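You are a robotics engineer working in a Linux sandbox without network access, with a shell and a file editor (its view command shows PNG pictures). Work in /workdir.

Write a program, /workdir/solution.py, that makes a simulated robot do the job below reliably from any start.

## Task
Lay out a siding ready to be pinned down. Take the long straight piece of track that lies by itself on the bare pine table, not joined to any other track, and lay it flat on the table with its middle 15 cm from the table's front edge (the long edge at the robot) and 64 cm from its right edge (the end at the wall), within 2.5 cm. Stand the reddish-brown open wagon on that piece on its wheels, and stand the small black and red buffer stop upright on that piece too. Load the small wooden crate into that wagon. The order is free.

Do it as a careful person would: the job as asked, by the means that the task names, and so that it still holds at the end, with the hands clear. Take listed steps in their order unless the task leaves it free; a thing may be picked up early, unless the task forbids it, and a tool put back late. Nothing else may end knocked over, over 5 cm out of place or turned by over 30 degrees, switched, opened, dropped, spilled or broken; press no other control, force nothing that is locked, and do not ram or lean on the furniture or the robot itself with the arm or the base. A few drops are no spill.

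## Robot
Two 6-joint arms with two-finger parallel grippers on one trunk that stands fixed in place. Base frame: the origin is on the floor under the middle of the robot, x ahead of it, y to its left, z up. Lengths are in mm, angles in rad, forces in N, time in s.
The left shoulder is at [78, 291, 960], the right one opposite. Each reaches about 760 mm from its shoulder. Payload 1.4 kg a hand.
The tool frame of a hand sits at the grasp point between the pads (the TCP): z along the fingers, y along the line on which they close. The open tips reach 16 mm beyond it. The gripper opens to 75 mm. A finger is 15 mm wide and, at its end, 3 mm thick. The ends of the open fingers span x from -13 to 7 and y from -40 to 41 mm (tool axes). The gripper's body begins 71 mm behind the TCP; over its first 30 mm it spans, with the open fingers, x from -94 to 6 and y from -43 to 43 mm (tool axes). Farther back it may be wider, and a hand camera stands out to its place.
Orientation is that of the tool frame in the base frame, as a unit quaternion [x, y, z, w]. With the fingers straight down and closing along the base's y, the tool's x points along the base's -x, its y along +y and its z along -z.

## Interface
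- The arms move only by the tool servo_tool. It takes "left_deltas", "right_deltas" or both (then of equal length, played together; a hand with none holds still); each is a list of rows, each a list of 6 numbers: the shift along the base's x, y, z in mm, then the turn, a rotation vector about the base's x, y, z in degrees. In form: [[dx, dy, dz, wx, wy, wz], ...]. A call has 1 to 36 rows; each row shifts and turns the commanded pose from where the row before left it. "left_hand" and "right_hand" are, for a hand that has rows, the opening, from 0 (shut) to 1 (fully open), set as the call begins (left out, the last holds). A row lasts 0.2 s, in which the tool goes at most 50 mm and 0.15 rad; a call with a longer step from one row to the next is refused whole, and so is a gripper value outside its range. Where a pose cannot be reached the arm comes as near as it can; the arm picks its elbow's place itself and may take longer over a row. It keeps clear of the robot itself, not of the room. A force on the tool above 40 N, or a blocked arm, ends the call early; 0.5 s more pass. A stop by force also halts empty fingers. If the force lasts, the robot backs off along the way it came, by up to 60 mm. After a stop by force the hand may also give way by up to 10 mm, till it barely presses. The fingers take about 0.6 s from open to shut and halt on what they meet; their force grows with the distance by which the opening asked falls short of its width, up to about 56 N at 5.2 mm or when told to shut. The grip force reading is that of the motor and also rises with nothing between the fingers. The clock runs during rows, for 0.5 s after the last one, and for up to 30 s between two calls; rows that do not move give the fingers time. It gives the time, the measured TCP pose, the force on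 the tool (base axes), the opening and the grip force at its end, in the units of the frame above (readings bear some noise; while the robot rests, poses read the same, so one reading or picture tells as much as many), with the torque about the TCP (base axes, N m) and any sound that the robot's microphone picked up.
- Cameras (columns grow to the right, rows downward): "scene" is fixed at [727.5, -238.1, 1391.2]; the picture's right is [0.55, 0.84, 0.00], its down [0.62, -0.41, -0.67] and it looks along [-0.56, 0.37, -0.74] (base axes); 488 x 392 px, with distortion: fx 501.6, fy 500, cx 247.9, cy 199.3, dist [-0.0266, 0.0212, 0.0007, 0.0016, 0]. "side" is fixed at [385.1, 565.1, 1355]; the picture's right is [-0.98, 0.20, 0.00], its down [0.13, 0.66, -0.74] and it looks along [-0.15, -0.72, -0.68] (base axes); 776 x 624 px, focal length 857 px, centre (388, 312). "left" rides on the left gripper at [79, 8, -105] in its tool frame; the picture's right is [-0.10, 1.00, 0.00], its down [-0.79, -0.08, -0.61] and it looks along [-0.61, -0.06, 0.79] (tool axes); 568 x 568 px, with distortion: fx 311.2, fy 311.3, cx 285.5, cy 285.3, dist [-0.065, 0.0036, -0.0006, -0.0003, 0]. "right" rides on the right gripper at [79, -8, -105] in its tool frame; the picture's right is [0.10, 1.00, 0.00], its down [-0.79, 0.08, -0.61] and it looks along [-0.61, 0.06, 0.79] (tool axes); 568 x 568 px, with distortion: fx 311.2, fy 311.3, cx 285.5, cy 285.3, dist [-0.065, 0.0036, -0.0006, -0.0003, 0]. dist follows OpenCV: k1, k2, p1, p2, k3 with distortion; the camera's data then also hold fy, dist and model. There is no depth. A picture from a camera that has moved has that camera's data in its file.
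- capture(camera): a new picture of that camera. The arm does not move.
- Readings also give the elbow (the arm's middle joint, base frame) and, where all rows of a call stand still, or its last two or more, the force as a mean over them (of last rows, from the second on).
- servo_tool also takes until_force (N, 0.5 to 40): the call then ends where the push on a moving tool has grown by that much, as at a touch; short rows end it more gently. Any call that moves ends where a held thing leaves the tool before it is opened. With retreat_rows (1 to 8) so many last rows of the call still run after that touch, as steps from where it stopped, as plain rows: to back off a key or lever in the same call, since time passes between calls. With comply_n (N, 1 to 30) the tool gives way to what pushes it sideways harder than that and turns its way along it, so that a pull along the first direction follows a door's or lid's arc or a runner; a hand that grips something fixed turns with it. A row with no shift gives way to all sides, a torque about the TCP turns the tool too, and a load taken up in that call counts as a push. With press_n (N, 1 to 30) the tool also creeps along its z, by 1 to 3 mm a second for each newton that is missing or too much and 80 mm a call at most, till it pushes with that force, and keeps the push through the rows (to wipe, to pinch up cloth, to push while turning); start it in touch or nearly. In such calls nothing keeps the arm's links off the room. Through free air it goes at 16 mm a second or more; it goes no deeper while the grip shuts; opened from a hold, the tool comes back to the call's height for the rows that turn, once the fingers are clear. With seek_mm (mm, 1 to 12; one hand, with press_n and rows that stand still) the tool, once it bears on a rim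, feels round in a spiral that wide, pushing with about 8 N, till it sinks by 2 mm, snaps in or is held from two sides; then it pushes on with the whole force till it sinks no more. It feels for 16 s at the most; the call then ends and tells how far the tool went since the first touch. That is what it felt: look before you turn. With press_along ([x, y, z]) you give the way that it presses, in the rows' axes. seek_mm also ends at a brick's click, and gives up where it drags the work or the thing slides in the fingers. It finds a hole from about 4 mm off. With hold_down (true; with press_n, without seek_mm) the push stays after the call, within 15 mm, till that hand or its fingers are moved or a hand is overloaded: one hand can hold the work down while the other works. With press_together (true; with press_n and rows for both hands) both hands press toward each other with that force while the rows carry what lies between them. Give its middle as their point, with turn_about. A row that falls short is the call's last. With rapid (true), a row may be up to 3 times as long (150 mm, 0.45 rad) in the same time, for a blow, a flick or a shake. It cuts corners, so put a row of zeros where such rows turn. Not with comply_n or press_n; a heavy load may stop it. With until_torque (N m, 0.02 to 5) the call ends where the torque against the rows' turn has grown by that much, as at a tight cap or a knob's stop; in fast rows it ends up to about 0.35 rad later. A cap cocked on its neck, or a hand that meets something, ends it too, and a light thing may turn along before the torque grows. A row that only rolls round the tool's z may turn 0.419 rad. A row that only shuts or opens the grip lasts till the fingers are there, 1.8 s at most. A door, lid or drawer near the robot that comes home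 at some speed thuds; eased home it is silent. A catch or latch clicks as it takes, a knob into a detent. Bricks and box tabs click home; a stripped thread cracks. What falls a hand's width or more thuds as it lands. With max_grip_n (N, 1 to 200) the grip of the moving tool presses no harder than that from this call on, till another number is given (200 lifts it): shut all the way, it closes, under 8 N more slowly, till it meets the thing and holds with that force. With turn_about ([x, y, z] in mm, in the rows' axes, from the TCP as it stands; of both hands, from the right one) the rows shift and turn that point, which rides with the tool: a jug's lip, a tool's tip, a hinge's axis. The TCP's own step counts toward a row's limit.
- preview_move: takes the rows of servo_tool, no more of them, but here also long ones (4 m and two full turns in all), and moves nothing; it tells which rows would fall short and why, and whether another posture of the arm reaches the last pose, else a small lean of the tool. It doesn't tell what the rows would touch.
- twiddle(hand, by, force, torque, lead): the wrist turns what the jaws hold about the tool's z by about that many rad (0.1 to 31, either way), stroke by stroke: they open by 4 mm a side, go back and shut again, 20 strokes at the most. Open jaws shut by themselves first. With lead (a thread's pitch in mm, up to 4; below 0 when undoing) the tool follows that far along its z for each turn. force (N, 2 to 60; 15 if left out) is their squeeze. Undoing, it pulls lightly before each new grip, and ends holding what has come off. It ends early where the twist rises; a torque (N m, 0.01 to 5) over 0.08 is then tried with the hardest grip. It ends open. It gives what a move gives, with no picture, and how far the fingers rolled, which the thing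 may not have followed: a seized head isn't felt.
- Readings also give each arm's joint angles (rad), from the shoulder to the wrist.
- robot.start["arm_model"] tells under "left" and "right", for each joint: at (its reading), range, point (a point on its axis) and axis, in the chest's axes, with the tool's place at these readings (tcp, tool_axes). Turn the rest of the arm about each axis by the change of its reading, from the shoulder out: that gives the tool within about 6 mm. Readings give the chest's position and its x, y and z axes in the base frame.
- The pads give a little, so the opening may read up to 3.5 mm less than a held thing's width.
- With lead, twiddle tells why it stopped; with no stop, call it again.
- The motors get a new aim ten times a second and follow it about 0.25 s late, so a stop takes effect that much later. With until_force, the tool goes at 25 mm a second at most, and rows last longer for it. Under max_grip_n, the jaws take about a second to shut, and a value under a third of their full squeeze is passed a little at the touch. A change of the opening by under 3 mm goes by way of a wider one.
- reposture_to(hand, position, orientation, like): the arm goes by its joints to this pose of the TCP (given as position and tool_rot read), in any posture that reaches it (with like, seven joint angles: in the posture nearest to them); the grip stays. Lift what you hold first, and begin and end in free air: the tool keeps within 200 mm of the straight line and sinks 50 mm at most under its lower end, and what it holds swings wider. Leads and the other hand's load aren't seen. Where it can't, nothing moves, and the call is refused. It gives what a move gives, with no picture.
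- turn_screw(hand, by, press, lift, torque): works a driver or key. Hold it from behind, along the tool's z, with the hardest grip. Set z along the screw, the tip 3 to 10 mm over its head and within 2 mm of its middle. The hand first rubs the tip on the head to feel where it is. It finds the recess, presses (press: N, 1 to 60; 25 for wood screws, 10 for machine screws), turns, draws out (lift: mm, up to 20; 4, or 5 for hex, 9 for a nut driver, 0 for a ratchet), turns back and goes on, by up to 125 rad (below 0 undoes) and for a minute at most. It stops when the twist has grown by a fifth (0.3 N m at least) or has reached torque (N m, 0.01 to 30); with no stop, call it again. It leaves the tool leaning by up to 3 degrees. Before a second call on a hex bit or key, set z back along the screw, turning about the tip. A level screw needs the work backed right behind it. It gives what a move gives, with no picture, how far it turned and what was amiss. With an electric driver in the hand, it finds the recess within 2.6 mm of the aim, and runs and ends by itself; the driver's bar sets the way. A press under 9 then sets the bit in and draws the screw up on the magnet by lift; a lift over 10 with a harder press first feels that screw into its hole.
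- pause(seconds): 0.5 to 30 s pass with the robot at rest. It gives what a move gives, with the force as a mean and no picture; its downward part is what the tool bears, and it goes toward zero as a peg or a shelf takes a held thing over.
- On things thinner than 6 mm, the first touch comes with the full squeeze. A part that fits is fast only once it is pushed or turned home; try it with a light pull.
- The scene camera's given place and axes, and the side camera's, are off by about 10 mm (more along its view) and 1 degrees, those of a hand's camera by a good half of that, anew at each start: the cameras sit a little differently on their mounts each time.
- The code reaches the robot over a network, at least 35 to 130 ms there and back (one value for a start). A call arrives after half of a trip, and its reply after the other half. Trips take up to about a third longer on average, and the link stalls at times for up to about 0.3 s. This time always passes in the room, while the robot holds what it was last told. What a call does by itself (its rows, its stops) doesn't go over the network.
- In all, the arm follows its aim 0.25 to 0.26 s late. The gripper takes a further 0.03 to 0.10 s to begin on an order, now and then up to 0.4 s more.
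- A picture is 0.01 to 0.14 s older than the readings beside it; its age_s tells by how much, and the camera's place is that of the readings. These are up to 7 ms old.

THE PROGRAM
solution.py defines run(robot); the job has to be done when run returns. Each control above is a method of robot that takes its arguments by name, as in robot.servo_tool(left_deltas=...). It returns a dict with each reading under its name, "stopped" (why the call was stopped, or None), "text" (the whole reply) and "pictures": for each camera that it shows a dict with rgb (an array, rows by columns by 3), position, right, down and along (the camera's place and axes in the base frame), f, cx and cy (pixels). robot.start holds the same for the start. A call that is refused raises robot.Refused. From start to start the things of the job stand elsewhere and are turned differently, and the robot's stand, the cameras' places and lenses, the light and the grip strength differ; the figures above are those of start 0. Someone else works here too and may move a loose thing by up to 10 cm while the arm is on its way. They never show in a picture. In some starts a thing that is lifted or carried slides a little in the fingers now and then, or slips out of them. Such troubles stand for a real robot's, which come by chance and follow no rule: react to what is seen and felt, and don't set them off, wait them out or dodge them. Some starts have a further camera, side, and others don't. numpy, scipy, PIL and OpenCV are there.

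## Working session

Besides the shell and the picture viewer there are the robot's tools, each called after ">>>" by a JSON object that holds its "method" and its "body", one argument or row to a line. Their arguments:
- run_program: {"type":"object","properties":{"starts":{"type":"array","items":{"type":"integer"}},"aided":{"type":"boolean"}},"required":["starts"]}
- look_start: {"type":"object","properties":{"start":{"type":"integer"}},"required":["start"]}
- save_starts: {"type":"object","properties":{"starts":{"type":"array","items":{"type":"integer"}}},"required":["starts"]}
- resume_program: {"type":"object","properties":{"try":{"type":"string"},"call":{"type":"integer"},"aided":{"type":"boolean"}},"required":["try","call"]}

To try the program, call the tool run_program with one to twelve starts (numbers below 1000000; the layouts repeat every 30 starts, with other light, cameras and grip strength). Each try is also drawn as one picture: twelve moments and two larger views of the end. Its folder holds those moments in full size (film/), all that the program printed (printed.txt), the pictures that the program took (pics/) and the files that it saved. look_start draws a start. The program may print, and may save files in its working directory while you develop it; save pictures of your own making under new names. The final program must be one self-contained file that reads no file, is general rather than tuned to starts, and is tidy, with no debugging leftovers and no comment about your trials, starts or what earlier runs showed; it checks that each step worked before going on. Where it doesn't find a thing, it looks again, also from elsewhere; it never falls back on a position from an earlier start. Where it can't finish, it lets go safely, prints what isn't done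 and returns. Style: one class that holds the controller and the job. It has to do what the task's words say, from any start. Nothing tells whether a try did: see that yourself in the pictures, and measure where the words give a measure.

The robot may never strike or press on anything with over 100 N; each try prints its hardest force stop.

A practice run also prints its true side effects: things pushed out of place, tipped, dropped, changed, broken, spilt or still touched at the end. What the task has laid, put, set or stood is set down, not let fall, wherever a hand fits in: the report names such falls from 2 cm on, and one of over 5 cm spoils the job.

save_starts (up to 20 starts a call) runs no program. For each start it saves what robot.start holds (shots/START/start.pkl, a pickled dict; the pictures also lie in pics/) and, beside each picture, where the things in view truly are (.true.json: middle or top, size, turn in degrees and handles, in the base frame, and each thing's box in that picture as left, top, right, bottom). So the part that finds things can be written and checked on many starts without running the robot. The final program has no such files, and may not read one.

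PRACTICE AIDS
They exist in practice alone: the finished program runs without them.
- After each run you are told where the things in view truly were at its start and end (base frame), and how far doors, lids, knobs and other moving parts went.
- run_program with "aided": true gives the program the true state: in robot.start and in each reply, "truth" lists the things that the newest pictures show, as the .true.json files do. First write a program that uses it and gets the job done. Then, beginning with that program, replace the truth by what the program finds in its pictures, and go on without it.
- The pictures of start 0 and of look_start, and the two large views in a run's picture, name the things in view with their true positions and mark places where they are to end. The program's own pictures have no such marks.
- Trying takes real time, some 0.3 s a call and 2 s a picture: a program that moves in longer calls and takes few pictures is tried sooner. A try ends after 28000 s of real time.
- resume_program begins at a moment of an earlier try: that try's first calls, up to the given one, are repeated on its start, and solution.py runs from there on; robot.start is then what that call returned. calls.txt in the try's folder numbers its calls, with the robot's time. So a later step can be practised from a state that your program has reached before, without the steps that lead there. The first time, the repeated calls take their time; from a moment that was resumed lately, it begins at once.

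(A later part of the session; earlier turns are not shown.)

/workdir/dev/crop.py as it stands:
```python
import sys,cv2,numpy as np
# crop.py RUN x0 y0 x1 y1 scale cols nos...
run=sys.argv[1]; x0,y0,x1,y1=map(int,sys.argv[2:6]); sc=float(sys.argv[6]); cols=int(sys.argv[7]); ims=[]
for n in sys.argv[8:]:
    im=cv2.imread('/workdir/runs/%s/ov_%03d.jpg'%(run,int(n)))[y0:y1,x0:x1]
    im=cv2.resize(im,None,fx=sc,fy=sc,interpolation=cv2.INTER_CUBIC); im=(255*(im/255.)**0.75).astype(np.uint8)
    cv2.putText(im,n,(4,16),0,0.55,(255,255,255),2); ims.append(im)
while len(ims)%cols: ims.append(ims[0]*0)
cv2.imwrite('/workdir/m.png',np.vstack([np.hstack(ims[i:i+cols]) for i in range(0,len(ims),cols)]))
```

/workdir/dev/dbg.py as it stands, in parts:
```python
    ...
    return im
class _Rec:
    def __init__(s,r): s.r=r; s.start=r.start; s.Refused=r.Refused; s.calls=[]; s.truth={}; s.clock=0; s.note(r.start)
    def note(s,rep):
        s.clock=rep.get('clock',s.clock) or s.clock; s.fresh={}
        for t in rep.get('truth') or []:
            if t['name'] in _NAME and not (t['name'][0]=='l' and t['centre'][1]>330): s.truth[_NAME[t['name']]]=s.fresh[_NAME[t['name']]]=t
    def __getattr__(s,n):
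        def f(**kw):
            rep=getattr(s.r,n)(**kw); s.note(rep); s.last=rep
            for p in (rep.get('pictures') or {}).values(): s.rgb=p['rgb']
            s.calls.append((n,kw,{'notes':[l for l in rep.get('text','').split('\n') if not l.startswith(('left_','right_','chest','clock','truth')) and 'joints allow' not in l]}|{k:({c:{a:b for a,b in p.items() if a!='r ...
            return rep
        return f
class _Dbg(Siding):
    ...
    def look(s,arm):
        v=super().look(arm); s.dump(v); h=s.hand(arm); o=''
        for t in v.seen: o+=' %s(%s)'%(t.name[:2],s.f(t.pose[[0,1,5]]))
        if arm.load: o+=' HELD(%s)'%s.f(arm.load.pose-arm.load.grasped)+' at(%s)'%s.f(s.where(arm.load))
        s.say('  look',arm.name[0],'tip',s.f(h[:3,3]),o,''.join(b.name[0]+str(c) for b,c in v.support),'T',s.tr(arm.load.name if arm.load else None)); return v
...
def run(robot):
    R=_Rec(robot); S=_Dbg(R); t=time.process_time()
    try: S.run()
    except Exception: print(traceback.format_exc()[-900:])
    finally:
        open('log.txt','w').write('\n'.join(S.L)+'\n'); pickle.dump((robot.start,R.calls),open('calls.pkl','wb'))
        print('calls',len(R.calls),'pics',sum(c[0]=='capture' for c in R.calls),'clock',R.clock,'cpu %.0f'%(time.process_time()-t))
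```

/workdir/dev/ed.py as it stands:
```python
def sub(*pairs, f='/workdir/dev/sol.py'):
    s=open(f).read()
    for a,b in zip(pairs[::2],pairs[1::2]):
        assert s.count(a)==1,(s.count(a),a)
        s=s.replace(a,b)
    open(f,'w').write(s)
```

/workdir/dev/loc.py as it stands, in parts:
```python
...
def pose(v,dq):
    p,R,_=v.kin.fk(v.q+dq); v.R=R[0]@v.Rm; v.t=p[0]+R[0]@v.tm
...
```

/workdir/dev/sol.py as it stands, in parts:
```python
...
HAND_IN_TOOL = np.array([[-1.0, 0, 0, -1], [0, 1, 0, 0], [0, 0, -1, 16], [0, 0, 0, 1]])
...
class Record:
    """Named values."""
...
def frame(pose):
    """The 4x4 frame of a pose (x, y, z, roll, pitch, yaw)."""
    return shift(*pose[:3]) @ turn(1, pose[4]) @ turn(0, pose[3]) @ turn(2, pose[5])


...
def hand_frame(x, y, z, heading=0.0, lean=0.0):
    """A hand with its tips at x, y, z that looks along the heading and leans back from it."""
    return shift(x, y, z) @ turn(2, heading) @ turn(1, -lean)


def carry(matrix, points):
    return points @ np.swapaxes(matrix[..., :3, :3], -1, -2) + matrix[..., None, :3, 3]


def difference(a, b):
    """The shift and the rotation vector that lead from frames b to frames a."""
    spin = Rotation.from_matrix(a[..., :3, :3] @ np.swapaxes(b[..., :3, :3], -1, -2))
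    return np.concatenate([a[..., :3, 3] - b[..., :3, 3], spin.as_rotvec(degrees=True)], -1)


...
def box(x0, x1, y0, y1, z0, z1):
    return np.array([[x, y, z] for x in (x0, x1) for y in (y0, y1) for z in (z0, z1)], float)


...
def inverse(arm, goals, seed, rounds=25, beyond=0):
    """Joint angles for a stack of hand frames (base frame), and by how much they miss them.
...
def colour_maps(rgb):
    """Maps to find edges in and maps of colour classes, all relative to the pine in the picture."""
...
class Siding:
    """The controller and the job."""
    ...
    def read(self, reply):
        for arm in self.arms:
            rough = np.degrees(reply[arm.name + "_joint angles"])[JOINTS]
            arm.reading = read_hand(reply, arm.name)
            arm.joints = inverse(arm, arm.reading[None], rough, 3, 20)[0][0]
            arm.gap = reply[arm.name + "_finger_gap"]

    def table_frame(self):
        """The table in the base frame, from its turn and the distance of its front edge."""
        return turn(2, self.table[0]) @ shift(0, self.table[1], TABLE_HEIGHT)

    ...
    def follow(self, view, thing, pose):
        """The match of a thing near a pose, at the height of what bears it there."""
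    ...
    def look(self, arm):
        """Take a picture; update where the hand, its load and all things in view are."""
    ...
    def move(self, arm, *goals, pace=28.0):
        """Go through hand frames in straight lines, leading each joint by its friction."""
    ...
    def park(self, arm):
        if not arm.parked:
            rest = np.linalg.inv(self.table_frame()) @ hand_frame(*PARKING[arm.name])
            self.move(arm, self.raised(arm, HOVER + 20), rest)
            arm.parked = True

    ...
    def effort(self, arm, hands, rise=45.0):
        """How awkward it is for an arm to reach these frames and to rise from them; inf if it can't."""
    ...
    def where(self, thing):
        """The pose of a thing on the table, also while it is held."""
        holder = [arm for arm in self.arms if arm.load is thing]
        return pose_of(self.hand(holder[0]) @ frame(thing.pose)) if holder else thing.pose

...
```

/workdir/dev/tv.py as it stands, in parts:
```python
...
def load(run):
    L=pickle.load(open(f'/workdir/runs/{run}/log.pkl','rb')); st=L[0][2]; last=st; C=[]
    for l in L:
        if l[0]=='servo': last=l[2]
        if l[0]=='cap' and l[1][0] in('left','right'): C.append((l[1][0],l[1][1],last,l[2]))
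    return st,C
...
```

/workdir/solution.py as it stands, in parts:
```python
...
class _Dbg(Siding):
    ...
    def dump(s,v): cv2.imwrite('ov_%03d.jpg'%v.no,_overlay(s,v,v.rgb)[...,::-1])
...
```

```bash
cd /workdir; grep -n -E "^.{11}(chart|DONE|TROUB)" runs/012_start3/log.txt | cut -c1-170; echo; grep -E "^.{11}(chart|DONE|TROUB)" runs/012_start0/log.txt | cut -c1-200; echo;  head -24 runs/012_start4/log.txt | cut -c1-230
```

```text
1: 10    23s chart True table -45.0 141.3 seam/board/end/right 163.9 272.9 510.5 1001.1 ['tr', 'wa', 'bu', 'cr'] off -1.3 -2.4 1.5 -1.1 -2.1 1.4 | 1.1 2.6 3.0 -1.6 -3.1 -
7: 16    44s TROUBLE the buffer stop has moved
23: 43    79s DONE buffer stop placed False rel -84.5 150.8 0.0 0.0 0.0 -179.6 goal 361.1 150.0 T stop rel -84.9 149.9 9.0 yaw 0 tilt 0
39: 65   109s DONE wagon placed False rel 10.4 151.8 0.0 0.0 0.0 0.6 goal 361.1 150.0 T wagon rel 7.1 151.3 16.0 yaw 0 tilt 0
55: 86   144s DONE crate placed False rel 99.8 150.4 0.0 0.0 0.0 1.8 goal 361.1 150.0 T crate rel 99.0 148.5 8.0 yaw -89 tilt 0
73:112   184s DONE track placed True rel -0.0 0.0 0.0 0.0 0.0 0.0 goal 361.1 150.0 T track rel -0.0 0.0 2.0 yaw 0 tilt 0
97:155   235s DONE wagon placed True rel 5.9 0.7 5.2 0.0 0.0 -1.7 goal 361.1 150.0 T wagon rel 9.2 0.7 21.0 yaw -2 tilt 0
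115:179   264s DONE buffer stop placed True rel -137.9 0.0 5.2 0.0 0.0 -179.1 goal 361.1 150.0 T stop rel -131.5 0.0 12.0 yaw 0 tilt 0
132:206   307s DONE crate placed False rel 59.1 68.8 0.0 0.0 0.0 2.9 goal 361.1 150.0 T crate rel 61.5 68.6 8.0 yaw -89 tilt 0
152:235   352s DONE crate placed False rel 59.7 68.4 0.0 0.0 0.0 1.5 goal 361.1 150.0 T crate rel 61.5 68.6 8.0 yaw -90 tilt 0
172:261   397s DONE crate placed False rel 61.3 69.6 0.0 0.0 0.0 1.1 goal 361.1 150.0 T crate rel 62.9 68.6 8.0 yaw -90 tilt 0
194:295   450s DONE crate placed False rel 61.0 73.5 0.0 0.0 0.0 1.9 goal 361.1 150.0 T crate rel 62.2 72.1 8.0 yaw -90 tilt 0
214:322   494s DONE crate placed False rel 59.8 69.1 0.0 0.0 0.0 1.2 goal 361.1 150.0 T crate rel 61.5 68.6 8.0 yaw -90 tilt 0
234:353   542s DONE crate placed False rel 60.6 71.4 0.0 0.0 0.0 1.5 goal 361.1 150.0 T crate rel 62.2 70.7 8.0 yaw -90 tilt 0
254:382   590s DONE crate placed False rel 61.5 68.2 0.0 0.0 0.0 2.0 goal 361.1 150.0 T crate rel 62.9 67.2 8.0 yaw -90 tilt 0
274:415   644s DONE crate placed False rel 60.2 65.8 0.0 0.0 0.0 0.9 goal 361.1 150.0 T crate rel 62.2 66.5 8.0 yaw -90 tilt 0
294:441   690s DONE crate placed False rel 59.7 66.9 0.0 0.0 0.0 1.9 goal 361.1 150.0 T crate rel 61.5 65.8 8.0 yaw -90 tilt 0
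314:469   738s DONE crate placed False rel 61.4 68.9 0.0 0.0 0.0 1.9 goal 361.1 150.0 T crate rel 62.9 68.6 8.0 yaw -90 tilt 0
334:497   789s DONE crate placed False rel 60.9 69.8 0.0 0.0 0.0 1.9 goal 361.1 150.0 T crate rel 62.9 68.6 8.0 yaw -90 tilt 0
354:525   839s DONE crate placed False rel 60.6 68.6 0.0 0.0 0.0 1.3 goal 361.1 150.0 T crate rel 62.9 68.6 8.0 yaw -90 tilt 0
374:552   887s DONE crate placed False rel 59.5 67.1 0.0 0.0 0.0 1.9 goal 361.1 150.0 T crate rel 62.2 66.5 8.0 yaw -90 tilt 0
396:586   941s DONE crate placed False rel 59.1 65.7 0.0 0.0 0.0 1.2 goal 361.1 150.0 T crate rel 60.8 65.1 8.0 yaw -90 tilt 0
416:618   995s DONE crate placed False rel 60.2 66.1 0.0 0.0 0.0 2.3 goal 361.1 150.0 T crate rel 62.2 66.5 8.0 yaw -89 tilt 0
436:644  1041s DONE crate placed False rel 62.8 70.1 0.0 0.0 0.0 3.1 goal 361.1 150.0 T crate rel 64.3 70.0 8.0 yaw -89 tilt 0
454:668  1085s DONE crate placed False rel 58.9 63.8 0.0 0.0 0.0 2.2 goal 361.1 150.0 T crate rel 61.5 62.9 8.0 yaw -89 tilt 0

 10    25s chart True table -45.2 193.1 seam/board/end/right 165.2 274.6 404.2 918.1 ['tr', 'wa', 'bu', 'cr'] off 0.7 15.4 1.3 2.2 1.0 3.4 | -1.3 -14.9 -3.2 -4.7 5.5 4.3
 31    65s DONE wagon placed False rel 0.2 150.9 0.0 0.0 0.0 0.2 goal 278.1 150.0 T wagon rel 2.8 149.9 16.0 yaw 0 tilt 0
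 63   110s DONE crate placed False rel 92.7 150.6 0.0 0.0 0.0 0.5 goal 278.1 150.0 T crate rel 91.2 150.6 8.0 yaw 0 tilt 0
 88   146s DONE track placed True rel -0.0 -0.0 0.0 0.0 0.0 -0.0 goal 278.1 150.0 T track rel -0.0 0.0 2.0 yaw 0 tilt 0
109   172s DONE wagon placed True rel -24.3 -0.2 5.2 0.0 0.0 0.2 goal 278.1 150.0 T wagon rel -20.5 -0.7 21.0 yaw 0 tilt 0
144   217s DONE buffer stop placed True rel -140.4 -0.1 5.2 0.0 0.0 0.7 goal 278.1 150.0 T stop rel -132.9 0.0 12.0 yaw 1 tilt 0
171   255s DONE crate placed False rel -24.1 -0.2 22.2 0.0 0.0 0.1 goal 278.1 150.0 T crate rel -18.4 0.0 32.0 yaw -1 tilt 0

 10    24s chart True table -44.8 138.6 seam/board/end/right 164.1 274.0 458.5 949.4 ['tr', 'wa', 'bu', 'cr'] off -0.3 1.2 0.6 0.3 -1.0 -1.9 | 0.5 -1.3 1.8 0.0 -0.9 -3.0
 10    24s TRANSFER buffer stop aside
 12    35s   look r tip 105.6 112.3 55.6  tr(273.7 68.8 -0.1) wa(207.7 132.9 166.5) bu(114.0 120.3 33.8) f116p120b48t120w50b62 T 
 12    35s grasp buffer stop right cost 2.0 hold -12.4 0.0 8.5 0.0 0.0 0.0 gap 44.0 to None 39.4 85.0 0.0 0.0 0.0 180.0
 14    39s     settle x1 1.2 -0.0 0.8 0.2 -0.2 -0.1
 15    39s   look r tip 102.5 113.4 22.7  tr(273.7 68.8 -0.1) bu(113.2 120.5 34.2) f96p103b38t147b71 T 
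 16    41s     settle x1 -0.6 0.0 0.8 -0.1 0.4 0.1
 17    41s   look r tip 103.5 113.3 7.9  tr(273.7 68.9 -0.1) bu(113.3 120.6 34.2) f84p91b35t138b66 T 
 19    44s   held gap 29.2 12.2 0.0 -7.9 0.0 0.2 0.0
 20    46s     settle x1 0.5 -1.5 0.1 0.0 -0.4 0.2
 21    46s   look r tip 103.7 111.9 25.2  tr(273.7 68.7 -0.1) HELD(0.9 0.7 3.5 -0.1 -2.8 0.5) at(114.1 119.8 20.8 1.4 -2.1 34.5) f101p90b46t150 T stop rel -157.0 50.9 29.0 yaw 37 tilt 2
 23    51s   look r tip 67.9 89.9 20.1  HELD(1.3 0.6 3.3 -0.0 -0.5 0.3) at(57.8 98.7 15.0 -0.5 -1.8 136.9) f65p90b35 T stop rel -208.6 29.0 24.0 yaw -41 tilt 2
 27    56s     settle x4 -14.8 -4.3 -9.7 -0.2 1.9 43.1
 28    56s   look r tip 67.7 90.0 20.4  HELD(1.1 0.6 3.6 -0.0 -0.2 0.4) at(57.8 98.6 15.6 -0.7 -2.0 137.0) f62p90b36 T stop rel -208.6 29.0 24.0 yaw -41 tilt 2
 28    56s TROUBLE the place for the buffer stop has moved
 29    58s TRANSFER buffer stop aside
 30    60s     settle x1 0.2 -2.3 -1.5 -0.4 0.3 -0.2
 31    60s   look r tip 67.9 91.1 23.5  HELD(1.0 0.6 3.6 -0.1 -0.4 0.4) at(57.9 99.6 19.2 0.5 -0.3 137.4) p91b44 T stop rel -210.0 29.0 28.0 yaw -40 tilt 1
 33    61s   look r tip 66.8 91.2 24.5  HELD(1.0 0.6 3.4 -0.0 -1.1 0.4) at(56.6 99.7 20.0 1.1 0.5 138.3) f61p94b45 T stop rel -210.7 29.7 29.0 yaw -40 tilt 1
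 37    67s     settle x4 -14.2 -5.7 -14.0 -0.9 -0.8 41.6
 38    67s   look r tip 66.8 91.2 24.7  HELD(1.1 0.6 3.4 -0.1 -1.2 0.5) at(56.6 99.7 20.2 1.2 0.5 138.4) f61p94b46 T stop rel -210.7 29.7 29.0 yaw -40 tilt 1
 38    67s TROUBLE the place for the buffer stop has moved
 39    69s TRANSFER buffer stop aside
 41    71s     settle x2 1.3 -2.6 -4.6 -0.8 -0.4 -0.2
```

```bash
cd /workdir/dev; cat > /tmp/a.py <<'E'
import sys; sys.path.insert(0,'/workdir/dev')
from t8 import *
st,calls=pickle.load(open('/workdir/runs/012_start4/calls.pkl','rb'))
S=Siding(Record(start=st)); S.table[:]=-44.8,138.6; arm=S.right
print(arm.limits.T, arm.home)
for i in (19,21,22,23,25): 
    if calls[i][0]!='capture': S.read(calls[i][2]); print(i,arm.joints,calls[i][2]['notes'])
H=frame(np.array([39.4,85,0,0,0,180.]))@hand_frame(-12.4,0,8.5)
print(inverse(arm,S.table_frame()@H[None],arm.home*[1,1,1,1,1,0],22))
S.read(calls[19][2]); print(inverse(arm,S.table_frame()@H[None],arm.joints*[1,1,1,1,1,0],30))
E
python3 /tmp/a.py; cd ..; sed -n 2,8p runs/012_start3/log.txt | cut -c1-200;  sed -n 74,80p runs/012_start3/log.txt | cut -c1-200; python3 dev/crop.py 012_start0 120 100 450 400 1.2 3 $(ls runs/012_start0 | grep ov_ | sed 's/ov_//;s/.jpg//' | awk '$1>=163' | head -6)
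```

```text
[[-141.  -81.   26.  -81.    9. -111.]
 [ 166.  111.  168.   81.  171.  111.]] [30.7 15.  91.5 73.3 89.7 30.6]
19 [59.4 51.7 73.3 54.5 89.  67.2] []
21 [ 72.4  58.8  60.7  61.2  90.7 -22.4] ["right hand out of reach, approached as far as the arm can: row 21 (row 21: the arm would meet the robot's body; short by 2.0 mm and 0.087 rad)"]
23 [ 72.4  58.8  60.7  61.2  90.7 -22.4] ["right hand out of reach, approached as far as the arm can: row 3 (row 3: the arm would meet the robot's body; short by 2.0 mm and 0.07 rad)"]
25 [ 72.4  58.8  60.7  61.2  90.7 -22.4] ["right hand out of reach, approached as far as the arm can: row 3 (row 3: the arm would meet the robot's body; short by 2.0 mm and 0.07 rad)"]
(array([[ 77.1,  53.8,  73.6,  52.6,  90. , -58.1]]), array([0.]))
(array([[ 77.1,  53.8,  73.6,  52.6,  90. , -58.1]]), array([0.]))
 10    23s TRANSFER buffer stop aside
 13    41s   look l tip 216.4 124.1 56.4  tr(323.6 68.9 -0.1) bu(206.9 130.3 153.9) f91p92b59t185b99 T 
 13    41s grasp buffer stop left cost 1.4 hold -12.4 0.0 8.5 0.0 0.0 180.0 gap 50.0 to None 211.1 218.9 0.0 0.0 0.0 180.0
 15    44s     settle x1 -0.7 1.3 -0.3 0.0 0.3 -0.1
 16    44s   look l tip 218.7 123.4 24.5  tr(323.6 68.8 0.1) bu(244.2 182.5 168.8) f57p88t147b110 T 
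 16    44s TROUBLE the buffer stop has moved
 18    48s TRANSFER buffer stop aside
112   184s TRANSFER wagon 
115   195s   look l tip 331.3 217.7 61.0  tr(361.2 150.4 0.1) wa(333.9 220.5 0.2) bu(241.8 219.4 181.2) cr(425.9 218.7 -1.2) f41b89b37t240w103b79c21 T 
115   195s grasp wagon left cost 2.4 hold 0.0 0.0 13.7 0.0 -16.0 0.0 gap 53.0 to track 0.0 0.0 5.2 0.0 0.0 0.0
118   200s     settle x2 -1.3 -0.4 -0.8 0.0 0.1 -0.1
119   200s   look l tip 335.4 218.7 36.0  tr(361.2 150.5 0.1) wa(333.6 220.6 0.4) bu(241.3 219.3 181.2) cr(427.2 218.9 -1.4) f40b96b39t218w109b81c18 T 
121   202s     settle x2 2.0 -0.6 1.4 0.1 -0.4 -0.0
122   202s   look l tip 331.4 221.2 32.8  tr(361.2 150.4 -0.0) wa(333.8 220.6 0.2) bu(241.4 219.5 180.7) cr(426.2 218.1 0.4) f37b95b37t215w109b86c13 T 
```

View /workdir/m.png

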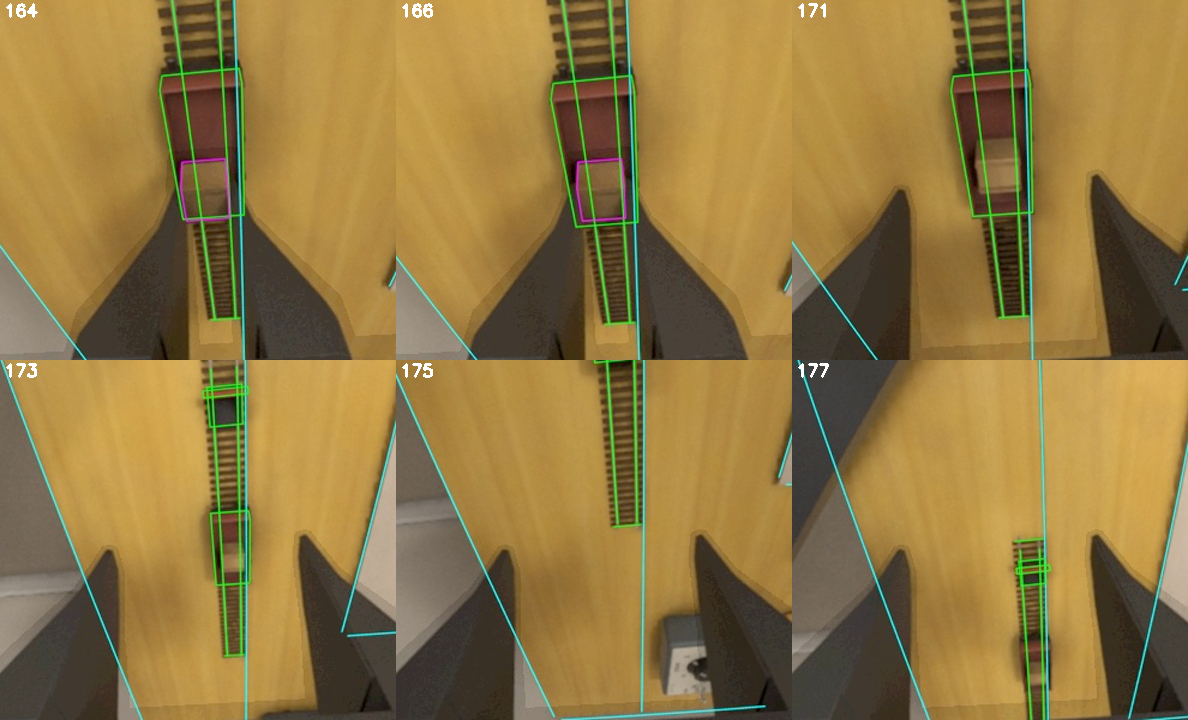

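```bash
cd /workdir/dev; cat > /tmp/a.py <<'E'
import sys; sys.path.insert(0,'/workdir/dev')
from t8 import *
st,calls=pickle.load(open('/workdir/runs/012_start3/calls.pkl','rb'))
S=Siding(Record(start=st)); S.table[:]=-45,141.3
S.left.offset[:]=-1.3,-2.4,1.5,-1.1,-2.1,1.4; S.right.offset[:]=1.1,2.6,3,-1.6,-3.1,0
for nm,xy in (('pick',(422,219,11)),('drop',(367,150,32)),('drop',(290,150,32))):
  for arm in S.arms:
    print(nm,xy,arm.name,[ (h,' '.join('%.0f'%c for c in S.effort(arm,np.array([hand_frame(*xy,h,l) for l in (-10,0,8,16,24,32,39)])))) for h in (0,90,180,270)])
for l in (0,16,24,32):
  print(l,inverse(S.right,S.table_frame()@np.array([hand_frame(367,150,32,0,l),hand_frame(367,150,77,0,l),hand_frame(367,150,32,180,l)]),S.right.home))
E
python3 /tmp/a.py
cat > e4.py <<'E'
import pickle,re
def run(robot):
    S=Siding(robot); out=[]
    for arm in S.arms:
        other=S.right if arm is S.left else S.left
        S.table[:]=-45,150; S.park(other); arm.parked=False
        B=np.linalg.inv(S.table_frame())
        S.move(arm,B@hand_frame(330,100 if arm is S.left else -50,900,0,0))
        for y in (-200,-100,0,100,200,300):
            if (arm is S.left and y<-50) or (arm is S.right and y>150): continue
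            for rel in (-100,-50,0,50,100):
                for lean,z in ((0,765),(24,765),(0,830),(0,910)):
                    sy=291 if arm is S.left else -291
                    hd=np.degrees(np.arctan2(y-sy,200))+rel
                    H=[arm.reading,hand_frame(330,y,830,hd,lean),hand_frame(330,y,z,hd,lean),hand_frame(80,y,z,hd,lean)]
                    T=np.array(H)@np.linalg.inv(HAND_IN_TOOL)
                    r=robot.preview_move(**{arm.name+'_deltas':difference(T[1:],T[:-1]).tolist()})
                    out.append((arm.name,y,hd,lean,z,{k:v for k,v in r.items() if k!='pictures'}))
    pickle.dump((robot.start,out),open('prev.pkl','wb')); print(out[3][-1])
E
sed '/^def run(robot)/,$d' sol.py > ../solution.py; cat e4.py >> ../solution.py
```

```text
pick (422, 219, 11) left [(0, 'inf inf inf inf inf 0 0'), (90, 'inf inf inf inf inf inf inf'), (180, 'inf inf inf inf inf inf inf'), (270, 'inf inf inf inf inf inf inf')]
pick (422, 219, 11) right [(0, 'inf inf inf inf inf inf inf'), (90, 'inf inf inf inf 0 0 0'), (180, 'inf inf inf inf inf inf inf'), (270, 'inf inf inf inf inf inf inf')]
drop (367, 150, 32) left [(0, 'inf inf inf 4 0 0 0'), (90, 'inf inf inf inf inf inf inf'), (180, 'inf inf inf inf inf inf inf'), (270, 'inf inf inf inf inf inf inf')]
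drop (367, 150, 32) right [(0, '4 1 0 0 0 0 0'), (90, 'inf inf 0 0 0 0 0'), (180, '0 1 1 2 inf inf inf'), (270, 'inf inf inf inf inf inf inf')]
drop (290, 150, 32) left [(0, 'inf 5 0 0 0 0 0'), (90, '1 0 0 0 0 0 0'), (180, 'inf inf inf inf inf inf inf'), (270, '0 0 0 1 2 4 inf')]
drop (290, 150, 32) right [(0, '1 0 0 0 0 0 0'), (90, 'inf 3 0 0 0 0 0'), (180, '0 0 0 0 1 3 inf'), (270, 'inf inf inf inf inf inf inf')]
0 (array([[ 26.4,  57.4,  61. ,  61.6,  90. ,  71.4],
       [ 26.4,  54.9,  55.4,  69.7,  90. ,  71.4],
       [ 36.4,  52.1,  71.1,  56.8,  90. , -98.6]]), array([0., 0., 0.]))
16 (array([[  32.3,   52.1,   70. ,   54.3,  105.6,   76.8],
       [  32.3,   49.1,   64.9,   62.4,  105.6,   76.8],
       [  30.3,   55.8,   63. ,   65.4,   74.5, -105.3]]), array([0., 0., 0.]))
24 (array([[  35.4,   51. ,   72.9,   52. ,  113.6,   79.6],
       [  35.4,   47.7,   68.1,   59.9,  113.6,   79.6],
       [  27.3,   59.5,   56.7,   71.5,   67.2, -109.3]]), array([0., 0., 0.]))
32 (array([[  38.5,   50.8,   74.8,   50.4,  121.8,   82.4],
       [  38.5,   47.3,   70.5,   58.2,  121.8,   82.4],
       [  25.1,   63.5,   50.5,   77. ,   60.7, -111. ]]), array([0. , 0. , 7.4]))
```

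>>> {"method": "run_program", "body": {
  "starts": [4],
  "aided": true
}}

```text
start 4: the program ran to its end; ended at 24 s after 164 calls; force stops 0; side effects: none; picture: runs/013_start4/film.png
truly, at the start (base frame, mm): long straight track middle [339.0, -42.0, 752.0], turned -45.0 degrees; open wagon middle [339.0, 47.0, 766.0], turned -59.0 degrees; buffer stop middle [264.0, 105.0, 759.0], turned -11.0 degrees; model crate middle [431.0, 19.0, 758.0], turned -89.0 degrees; brown wagon bed top [339.0, 47.0, 767.0], turned -59.0 degrees; curved track middle [451.0, 270.0, 762.0], turned -22.0 degrees; long straight track middle [185.0, 468.0, 762.0], turned -45.0 degrees; pin hammer middle [677.0, 402.0, 768.0], turned -21.0 degrees
truly, at the end (base frame, mm): long straight track middle [339.0, -42.0, 752.0], turned -45.0 degrees; open wagon middle [339.0, 47.0, 766.0], turned -59.0 degrees; buffer stop middle [264.0, 105.0, 759.0], turned -11.0 degrees; model crate middle [431.0, 19.0, 758.0], turned -89.0 degrees; brown wagon bed top [339.0, 47.0, 767.0], turned -59.0 degrees; long straight track middle [185.0, 468.0, 762.0], turned -45.0 degrees; model locomotive middle [111.0, 542.0, 791.0], turned -45.0 degrees; curved track middle [451.0, 270.0, 762.0], turned -22.0 degrees; pin hammer middle [677.0, 402.0, 768.0], turned -21.0 degrees; track tester middle [718.0, -39.0, 758.0], turned -31.0 degrees; pin packet middle [454.0, 722.0, 765.0]
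{'stopped': None, 'text': "left hand would fall short: row 3 (row 3: the arm would meet the robot's body; short by 14.0 mm and 0.0 rad; no clear posture reaches the last pose from here; it does with the tool turned by [-0.244, 0.087, 0.0] rad about the base axes)", 'left hand would fall short': "row 3 (row 3: the arm would meet the robot's body; short by 14.0 mm and 0.0 rad; no clear posture reaches the last pose from here; it does with the tool turned by [-0.244, 0.087, 0.0] rad about the base axes)", 'truth': [{'name': 'long straight track', 'centre': [339.0, -42.0, 752.0], 'size': [345.0, 30.0, 5.0], 'yaw': -45.0, 'tilt': 0, 'foot_top_z': [750.0, 755.0]}, {'name': 'open wagon', 'centre': [339.0, 47.0, 766.0], 'size': [82.0, 33.0, 24.0], 'yaw': -59.0, 'tilt': 0, 'foot_top_z': [754.0, 778.0]}, {'name': 'buffer stop', 'centre': [264.0, 105.0, 759.0], 'size': [28.0, 30.0, 17.0], 'yaw': -11.0, 'tilt': 0, 'foot_top_z': [750.0, 767.0]}, {'name': 'model crate', 'centre': [431.0, 19.0, 758.0], 'size': [18.0, 18.0, 16.0], 'yaw': -89.0, 'tilt': 0, 'foot_top_z': [750.0, 766.0]}, {'name': 'brown wagon bed', 'top': [339.0, 47.0, 767.0], 'size': [64.0, 26.0], 'yaw': -59.0}, {'name': 'curved track', 'centre': [451.0, 270.0, 762.0], 'size': [350.0, 63.0, 5.0], 'yaw': -22.0, 'tilt': 0, 'foot_top_z': [760.0, 765.0]}, {'name': 'long straight track', 'centre': [185.0, 468.0, 762.0], 'size': [345.0, 30.0, 5.0], 'yaw': -45.0, 'tilt': 0, 'foot_top_z': [760.0, 765.0]}, {'name': 'track tester', 'centre': [718.0, -39.0, 758.0], 'size': [30.0, 40.0, 16.0], 'yaw': -31.0, 'tilt': 0, 'foot_top_z': [750.0, 766.0]}, {'name': 'pin hammer', 'centre': [677.0, 402.0, 768.0], 'size': [298.0, 80.0, 16.0], 'yaw': -21.0, 'tilt': 0, 'foot_top_z': [760.0, 776.0]}]}
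```

```bash
cd /workdir; sed -n '113,120p;130,134p' runs/012_start3/log.txt | cut -c1-200; cd dev; cat > /tmp/a.py <<'E'
import pickle,re
st,out=pickle.load(open('/workdir/runs/013_start4/prev.pkl','rb'))
last=None
for n,y,hd,lean,z,r in out:
    t=r['text']; m=re.search(r'\(row (\d): (.*?); short by ([\d.]+) mm and ([\d.]+)',t)
    s='ok' if not m else ('r%s '%m[1] if m[1]!='3' else '')+('B' if 'body' in m[2] else m[2][:12])+' %.0f'%(80+float(m[3]))
    if (n,y,hd)!=last: print(); print(n[0],y,'%4.0f'%hd,end=' | ')
    last=(n,y,hd); print('%-16s'%s,end='')
E
python3 /tmp/a.py
```

```text
175   259s   release at 222.9 151.1 5.0 0.0 -0.5 -180.0 F [0.1, -1.6, 1.1]
179   264s   look l tip 237.9 152.5 59.6  tr(361.2 150.8 -0.0) wa(365.2 151.6 -1.9) bu(223.4 150.8 -179.1) cr(422.3 217.5 12.8) f69p37b110t53w55b61c6 T 
179   264s DONE buffer stop placed True rel -137.9 0.0 5.2 0.0 0.0 -179.1 goal 361.1 150.0 T stop rel -131.5 0.0 12.0 yaw 0 tilt 0
179   264s TRANSFER crate 
181   268s   look l tip 422.5 215.7 60.3  tr(361.2 150.8 -0.0) wa(367.1 152.3 -1.9) cr(423.6 218.1 -1.2) f35b97b67r9t29w114c48 T 
184   279s   look r tip 426.0 217.2 59.3  tr(361.2 151.8 -0.1) cr(424.0 219.4 1.4) b130b19t206c38 T 
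184   279s grasp crate right cost 3.2 hold 0.0 0.0 11.9 24.0 -0.0 90.0 gap 38.0 to None 421.1 218.9 0.0 0.0 0.0 0.0
188   286s     settle x3 0.2 0.4 1.1 -0.1 -0.0 0.0
202   302s   release at 421.0 219.9 -0.3 0.3 -0.1 -0.0 F [2.4, 1.4, 2.8]
206   307s   look r tip 419.8 220.1 54.4  tr(361.2 151.4 -0.0) cr(420.3 220.1 2.9) b134b15t211c39 T 
206   307s DONE crate placed False rel 59.1 68.8 0.0 0.0 0.0 2.9 goal 361.1 150.0 T crate rel 61.5 68.6 8.0 yaw -89 tilt 0
206   307s look_over ['wagon']
208   314s   look r tip 229.5 133.6 156.8  tr(360.2 150.6 -0.0) wa(368.9 150.7 -1.4) bu(226.7 151.2 -180.8) cr(421.8 220.5 3.4) f95p46b107b25t81w50b36c18 T 

l 0 -155 | B 271           B 230           B 205           B 94            
l 0 -105 | B 243           B 231           B 209           ok              
l 0  -55 | B 220           B 251           B 207           ok              
l 0   -5 | B 176           B 317           B 175           B 86            
l 0   45 | B 213           B 284           B 202           joint 6 at i 112
l 100 -144 | B 277           B 238           B 215           ok              
l 100  -94 | B 230           B 223           B 209           ok              
l 100  -44 | B 213           B 274           B 201           ok              
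l 100    6 | B 178           B 317           B 177           ok              
l 100   56 | B 219           B 264           B 208           joint 6 at i 127
l 200 -124 | B 267           B 238           B 216           B 115           
l 200  -74 | B 227           B 235           B 211           B 111           
l 200  -24 | B 196           B 302           B 193           B 89            
l 200   26 | B 196           B 306           B 190           B 130           
l 200   76 | B 227           B 235           B 211           B 158           
l 300  -97 | B 235           B 223           B 208           B 179           
l 300  -47 | B 217           B 267           B 203           B 165           
l 300    3 | B 202           B 314           B 227           B 186           
l 300   53 | B 218           B 273           B 207           B 173           
l 300  103 | B 242           B 230           B 210           B 185           
r -200  -76 | B 226           B 235           B 211           B 160           
r -200  -26 | B 195           B 306           B 189           B 135           
r -200   24 | B 195           B 302           B 191           B 92            
r -200   74 | B 227           B 236           B 211           B 115           
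r -200  124 | B 268           B 241           B 217           B 127           
r -100  -56 | B 219           B 264           B 208           joint 6 at i 124
r -100   -6 | B 178           B 317           B 179           ok              
r -100   44 | B 215           B 274           B 202           ok              
r -100   94 | B 231           B 224           B 209           ok              
r -100  144 | B 278           B 241           B 216           ok              
r 0  -45 | B 213           B 283           B 202           joint 6 at i 109
r 0    5 | B 178           B 317           B 177           B 84            
r 0   55 | B 220           B 252           B 208           ok              
r 0  105 | B 245           B 233           B 210           ok              
r 0  155 | B 272           B 233           B 207           B 93            
r 100  -37 | B 206           B 292           B 196           r2 joint 4 at i 86
r 100   13 | B 184           B 311           B 179           r2 joint 4 at i 147
r 100   63 | r1 joint 4 at i 89B 238           r1 joint 4 at i 89r1 joint 4 at i 89
r 100  113 | B 256           B 237           B 214           r2 joint 4 at i 123
r 100  163 | B 269           B 229           B 202           ok              
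```

```bash
cd /workdir; ls runs/011_start3/film | head -20; python3 - <<'E'
import cv2,glob,numpy as np
fs=sorted(glob.glob('runs/011_start3/film/*'))
ims=[cv2.imread(f) for f in fs]; print([i.shape for i in ims][:3])
im=np.hstack([ims[k][:392,:488] for k in (3,7,8)]); cv2.imwrite('m.png',(255*(im/255.)**0.55).astype(np.uint8))
E
```

```text
00_0s.png
01_43s.png
02_81s.png
03_123s.png
04_170s.png
05_238s.png
06_298s.png
07_418s.png
08_583s.png
09_726s.png
10_858s.png
11_974s.png
[(400, 640, 3), (400, 640, 3), (400, 640, 3)]
```

View /workdir/m.png

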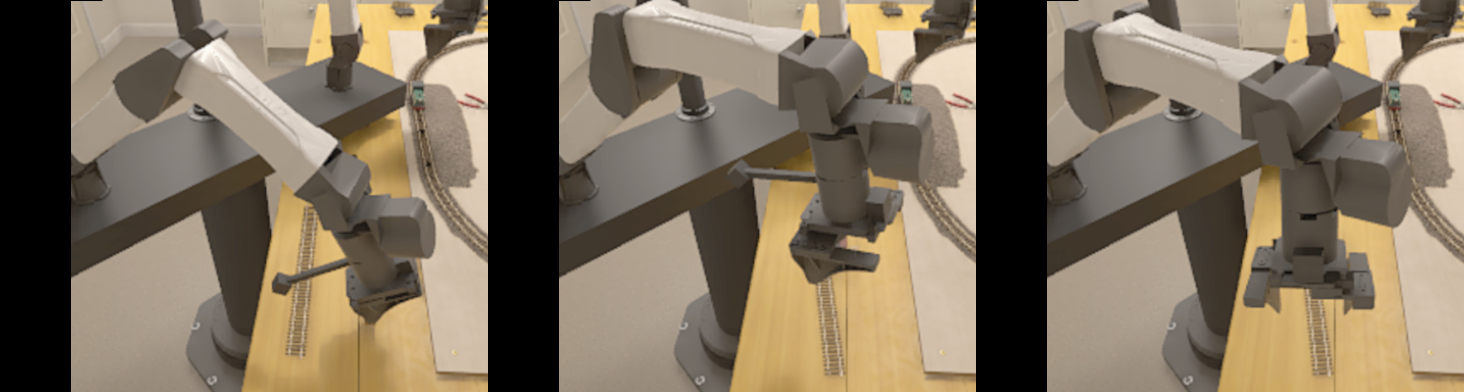

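```bash
cd /workdir/dev; cat > /tmp/a.py <<'E'
import sys; sys.path.insert(0,'/workdir/dev')
from sol import *
import pickle,re
st,out=pickle.load(open('/workdir/runs/013_start4/prev.pkl','rb'))
D=[]
for n,y,hd,lean,z,r in out:
    m=re.search(r'\(row (\d): (.*?); short by ([\d.]+) mm and ([\d.]+)',r['text'])
    if m and m[1]=='3' and 'body' in m[2] and z<900: D.append((hd,lean,z,80+float(m[3])))
D=np.array(D)
def pred(p,X0,Z0):
    P=np.r_[box(p[0],p[1],-p[2],p[2],p[3],p[3]+40),box(-p[4],-p[4],-p[5],p[5],p[6],p[6]),box(-10,p[7],-p[8],p[8],0,0)]
    o=[]
    for hd,lean,z,_ in D:
        Q=carry(hand_frame(0,0,z,hd,lean),P); Q=Q[Q[:,2]<Z0]; o.append(X0-Q[:,0].min())
    return np.array(o)
from scipy.optimize import differential_evolution as de
def cost(v):
    e=pred(v[:9],v[9],v[10])-D[:,3]; return np.where(e<0,4*e*e,e*e).mean()
r=de(cost,[(-60,0),(60,130),(40,100),(40,100),(80,150),(0,40),(80,125),(10,60),(30,70),(120,180),(850,900)],maxiter=25,popsize=8,seed=1,polish=False)
v=np.round(r.x); e=pred(v[:9],v[9],v[10])-D[:,3]; print(v,e.min(),e.max(),e.std())
E
timeout 560 python3 /tmp/a.py
```

```text
[ -8.  86.  50.  65. 113.   4. 101.  26.  30. 176. 865.] -39.66147445111517 14.168307549224409 6.357156349795457
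```

```bash
cd /workdir/dev; sed -i '/^from scipy.optimize/,$d' /tmp/a.py; cat >> /tmp/a.py <<'E'
for v in ([-8,86,50,65,113,4,101,26,30,176,865],[-10,88,52,60,115,12,100,26,40,178,866]):
    e=pred(v[:9],v[9],v[10])-D[:,3]; print(np.round([e.min(),e.max(),e.mean()]),[tuple(np.round(np.r_[d,x]).astype(int).tolist()) for d,x in zip(D,e) if x<-5 or x>28])
E
python3 /tmp/a.py; grep -c . sol.py; python3 -m py_compile sol.py && grep -n "def leave\|def attempt\|HIGH_EYE" sol.py
```

```text
[-40.  14.   3.] [(3, 0, 765, 202, -15), (3, 0, 830, 227, -40), (53, 24, 765, 273, -6)]
[-37. 118.  21.] [(-55, 0, 765, 220, 33), (-5, 0, 765, 176, 118), (45, 0, 765, 213, 55), (-44, 0, 765, 213, 56), (6, 0, 765, 178, 116), (56, 0, 765, 219, 33), (-24, 0, 765, 196, 92), (26, 0, 765, 196, 91), (-47, 0, 765, 217, 48), (3, 0, 765, 202, 91), (3, 0, 830, 227, -37), (53, 0, 765, 218, 39), (-26, 0, 765, 195, 92), (24, 0, 765, 195, 93), (-56, 0, 765, 219, 33), (-6, 0, 765, 178, 116), (44, 0, 765, 215, 54), (-45, 0, 765, 213, 55), (5, 0, 765, 178, 116), (55, 0, 765, 220, 33), (-37, 0, 765, 206, 71), (13, 0, 765, 184, 109)]
1071
20:FULL_GAP, HOVER, HIGH_EYE = 75.0, 55.0, 220.0
469:            if body is self.track and view.eye[2] < HIGH_EYE:
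634:            if thing.known and view.eye[2] < HIGH_EYE and abs(slid) < 20:
1137:    def leave(self, arm):
1146:    def attempt(self, action, *arguments):
```

```bash
cd /workdir; python3 dev/crop.py 012_start3 0 0 568 400 1.0 2 184 206
```

```text
(no output)
```

View /workdir/m.png

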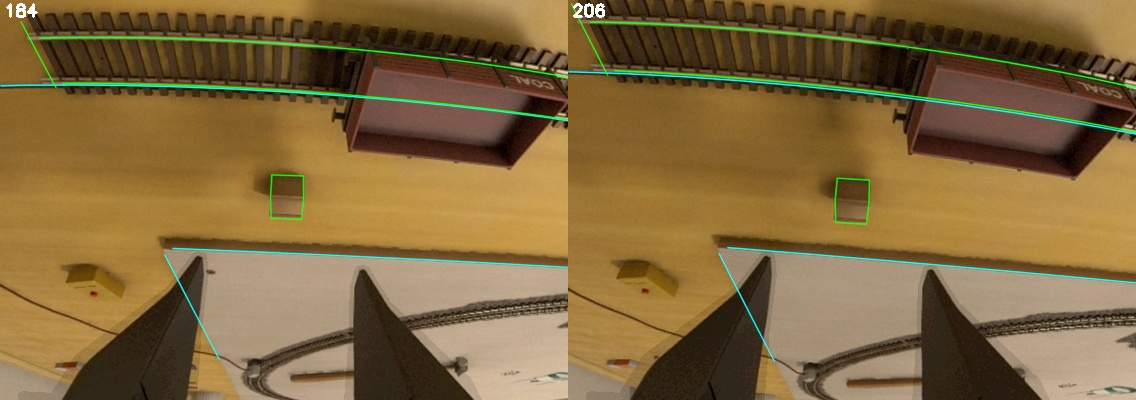

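```bash
cd /workdir/dev; cat > p.py <<'E'
from ed import sub
sub('''        v=super().look(arm); s.dump(v)''','''        s.ST[len(s.robot.calls)+1]=pickle.dumps(_plain(({k:x for k,x in s.__dict__.items() if k!='robot'},arm.name)))
        v=super().look(arm); s.dump(v)''',
'''    L=[]
''','''    L=[]; ST={}
''',
'''class _Rec:''','''def _plain(x,memo=None):
    memo={} if memo is None else memo
    if isinstance(x,Record):
        if id(x) not in memo:
            import types; memo[id(x)]=o=types.SimpleNamespace(); o.__dict__.update({k:_plain(v,memo) for k,v in x.__dict__.items()})
        return memo[id(x)]
    if isinstance(x,(list,tuple)): return type(x)(_plain(v,memo) for v in x)
    if isinstance(x,dict): return {k:_plain(v,memo) for k,v in x.items()}
    return x
class _Rec:''',
'''open('calls.pkl','wb'))''','''open('calls.pkl','wb')); pickle.dump(S.ST,open('states.pkl','wb'))''',f='dbg.py')
E
python3 p.py; cat > rp.py <<'E'
# replay a recorded run through the current code (same code -> same calls) to get states.pkl
import sys,os,pickle,glob,cv2
run=sys.argv[1]; limit=int(sys.argv[2]); D='/workdir/runs/'+run
st,calls=pickle.load(open(D+'/calls.pkl','rb'))
fs=iter([f for f in sorted(glob.glob(D+'/pics/*.png')) if '/000_' not in f])
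class R:
    start=st; k=0
    class Refused(Exception): pass
    def __getattr__(s,n):
        def f(**kw):
            assert s.k<limit and calls[s.k][0]==n,(s.k,n); rep=dict(calls[s.k][2]); s.k+=1; rep['text']=''
            if n=='capture': c=kw['camera']; rep['pictures']={c:dict(rep['pictures'][c],rgb=cv2.imread(next(fs))[...,::-1].copy())}
            return rep
        return f
os.makedirs('/tmp/rp',exist_ok=True); os.chdir('/tmp/rp')
exec(open('/workdir/dev/sol.py').read()+open('/workdir/dev/dbg.py').read())
run(R()); os.system('cp states.pkl %s/'%D)
E
cat > rl.py <<'E'
# restore the state before a recorded look
import sys,pickle,glob,types,time
from sol import *
import sol
exec(open('/workdir/dev/dbg.py').read().split('class _Rec')[0])
np.set_printoptions(suppress=True,linewidth=200,precision=2)
_C={}
def load(run):
    if run not in _C:
        _C.clear(); D='/workdir/runs/'+run; st,calls=pickle.load(open(D+'/calls.pkl','rb'))
        fs=[f for f in sorted(glob.glob(D+'/pics/*.png')) if '/000_' not in f]
        _C[run]=st,calls,dict(zip([i+1 for i,c in enumerate(calls) if c[0]=='capture'],fs)),pickle.load(open(D+'/states.pkl','rb'))
    return _C[run]
def restore(run,no):
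    st,calls,fs,ST=load(run); d,name=pickle.loads(ST[no]); S=Siding(Record(start=st)); memo={}
    old=list(d['arms'])+list(d['things'])+list(d['marks']); new=list(S.arms)+list(S.things)+list(S.marks)
    m={id(a):b for a,b in zip(old,new)}
    for a,b in zip(old,new):
        for k,v in a.__dict__.items():
            if k not in ('parts','lines','grips','size','force','limits'): setattr(b,k,m.get(id(v),v))
    S.table[:]=d['table']; S.goal=d['goal']
    p=dict(calls[no-1][2]['pictures'][name],rgb=cv2.imread(fs[no])[...,::-1].copy())
    S.robot.capture=lambda camera:{'pictures':{camera:p}}; S.rgb=p['rgb']; S.truth=calls[no-1][2].get('truth')
    return S,getattr(S,name)
def show(ims,cols=3,sc=1):
    ims=[cv2.resize(i if i.ndim==3 else cv2.cvtColor(np.uint8(np.clip(i,0,1)*255),cv2.COLOR_GRAY2RGB),None,fx=sc,fy=sc) for i in ims]
    while len(ims)%cols: ims.append(ims[0]*0)
    cv2.imwrite('/workdir/m.png',np.vstack([np.hstack(ims[i:i+cols]) for i in range(0,len(ims),cols)])[...,::-1])
E
(python3 rp.py 012_start3 240 | tail -1 & python3 rp.py 012_start0 200 | tail -1; wait)
cat > /tmp/a.py <<'E'
import sys; sys.path.insert(0,'/workdir/dev')
from rl import *
S,arm=restore('012_start3',184); p=S.wagon.pose.copy(); v=S.look(arm); print(p,S.follow(v,S.wagon,p).__dict__,v.eye)
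ims=[S.rgb[:330],v.classes['red'][:330],v.classes['tan'][:330]]
S,arm=restore('012_start0',171); v=S.look(arm); ims+=[S.rgb[:330],v.classes['red'][:330],v.classes['tan'][:330]]
show(ims,3,0.75)
E
python3 /tmp/a.py
```

```text
calls 154 pics 50 clock 234.1 cpu 22
calls 240 pics 73 clock 371.5 cpu 38
[367.09 152.25   5.2    0.     0.    -1.93] {'pose': array([367.09, 153.11,   5.2 ,   0.  ,   0.  ,  -1.93]), 'sure': np.float64(0.4233596989081296), 'shown': np.float64(1.0)} [429.1   87.94 135.68]Traceback (most recent call last):
  File "/tmp/a.py", line 5, in <module>
    S,arm=restore('012_start0',171); v=S.look(arm); ims+=[S.rgb[:330],v.classes['red'][:330],v.classes['tan'][:330]]
          ~~~~~~~^^^^^^^^^^^^^^^^^^
  File "/workdir/dev/rl.py", line 15, in restore
    st,calls,fs,ST=load(run); d,name=pickle.loads(ST[no]); S=Siding(Record(start=st)); memo={}
                                                  ~~^^^^
KeyError: 171
```

View /workdir/m.png

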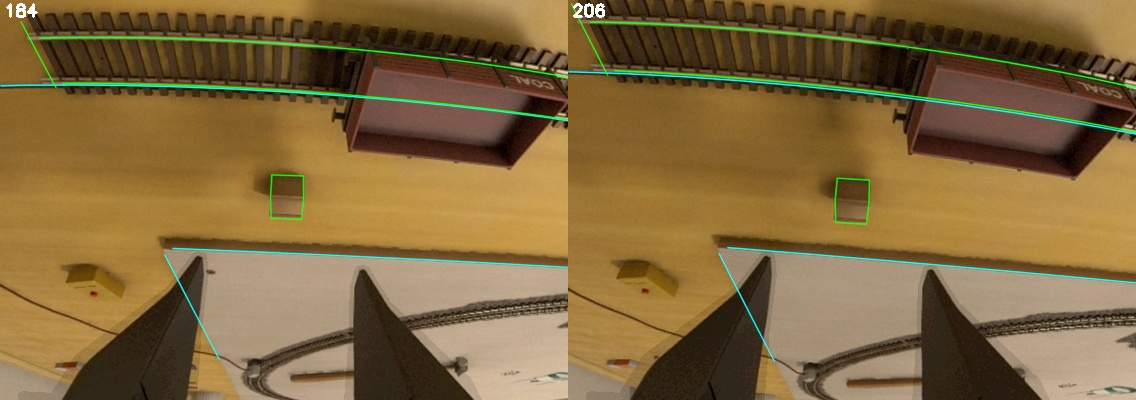

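```bash
cd /workdir/dev; cat > /tmp/a.py <<'E'
import sys; sys.path.insert(0,'/workdir/dev')
from rl import *
S,arm=restore('012_start3',184); p=S.wagon.pose.copy(); v=S.look(arm)
ims=[S.rgb[:330],v.classes['red'][:330],v.classes['tan'][:330]]
print('floor',v.edges['tan'][110,440],v.edges['red'][110,440],'wall',v.edges['tan'][145,420],v.edges['red'][145,420])
st,calls,fs,ST=load('012_start0'); rgb=cv2.imread(fs[171])[...,::-1].copy(); e,c=colour_maps(rgb); ims+=[rgb[:330],c['red'][:330],c['tan'][:330]]
print('crate',[(e['tan'][y,292].round(2),e['red'][y,292].round(2),-e['dark'][y,292].round(2)) for y in (200,225,245)])
show(ims,3,0.75)
E
python3 /tmp/a.py
```

```text
floor 1.0101159 0.096060604 wall 1.6176853 0.44793805
crate [(np.float32(1.55), np.float32(0.39), np.float32(0.44)), (np.float32(0.37), np.float32(0.03), np.float32(0.57)), (np.float32(0.38), np.float32(0.01), np.float32(0.8))]
```

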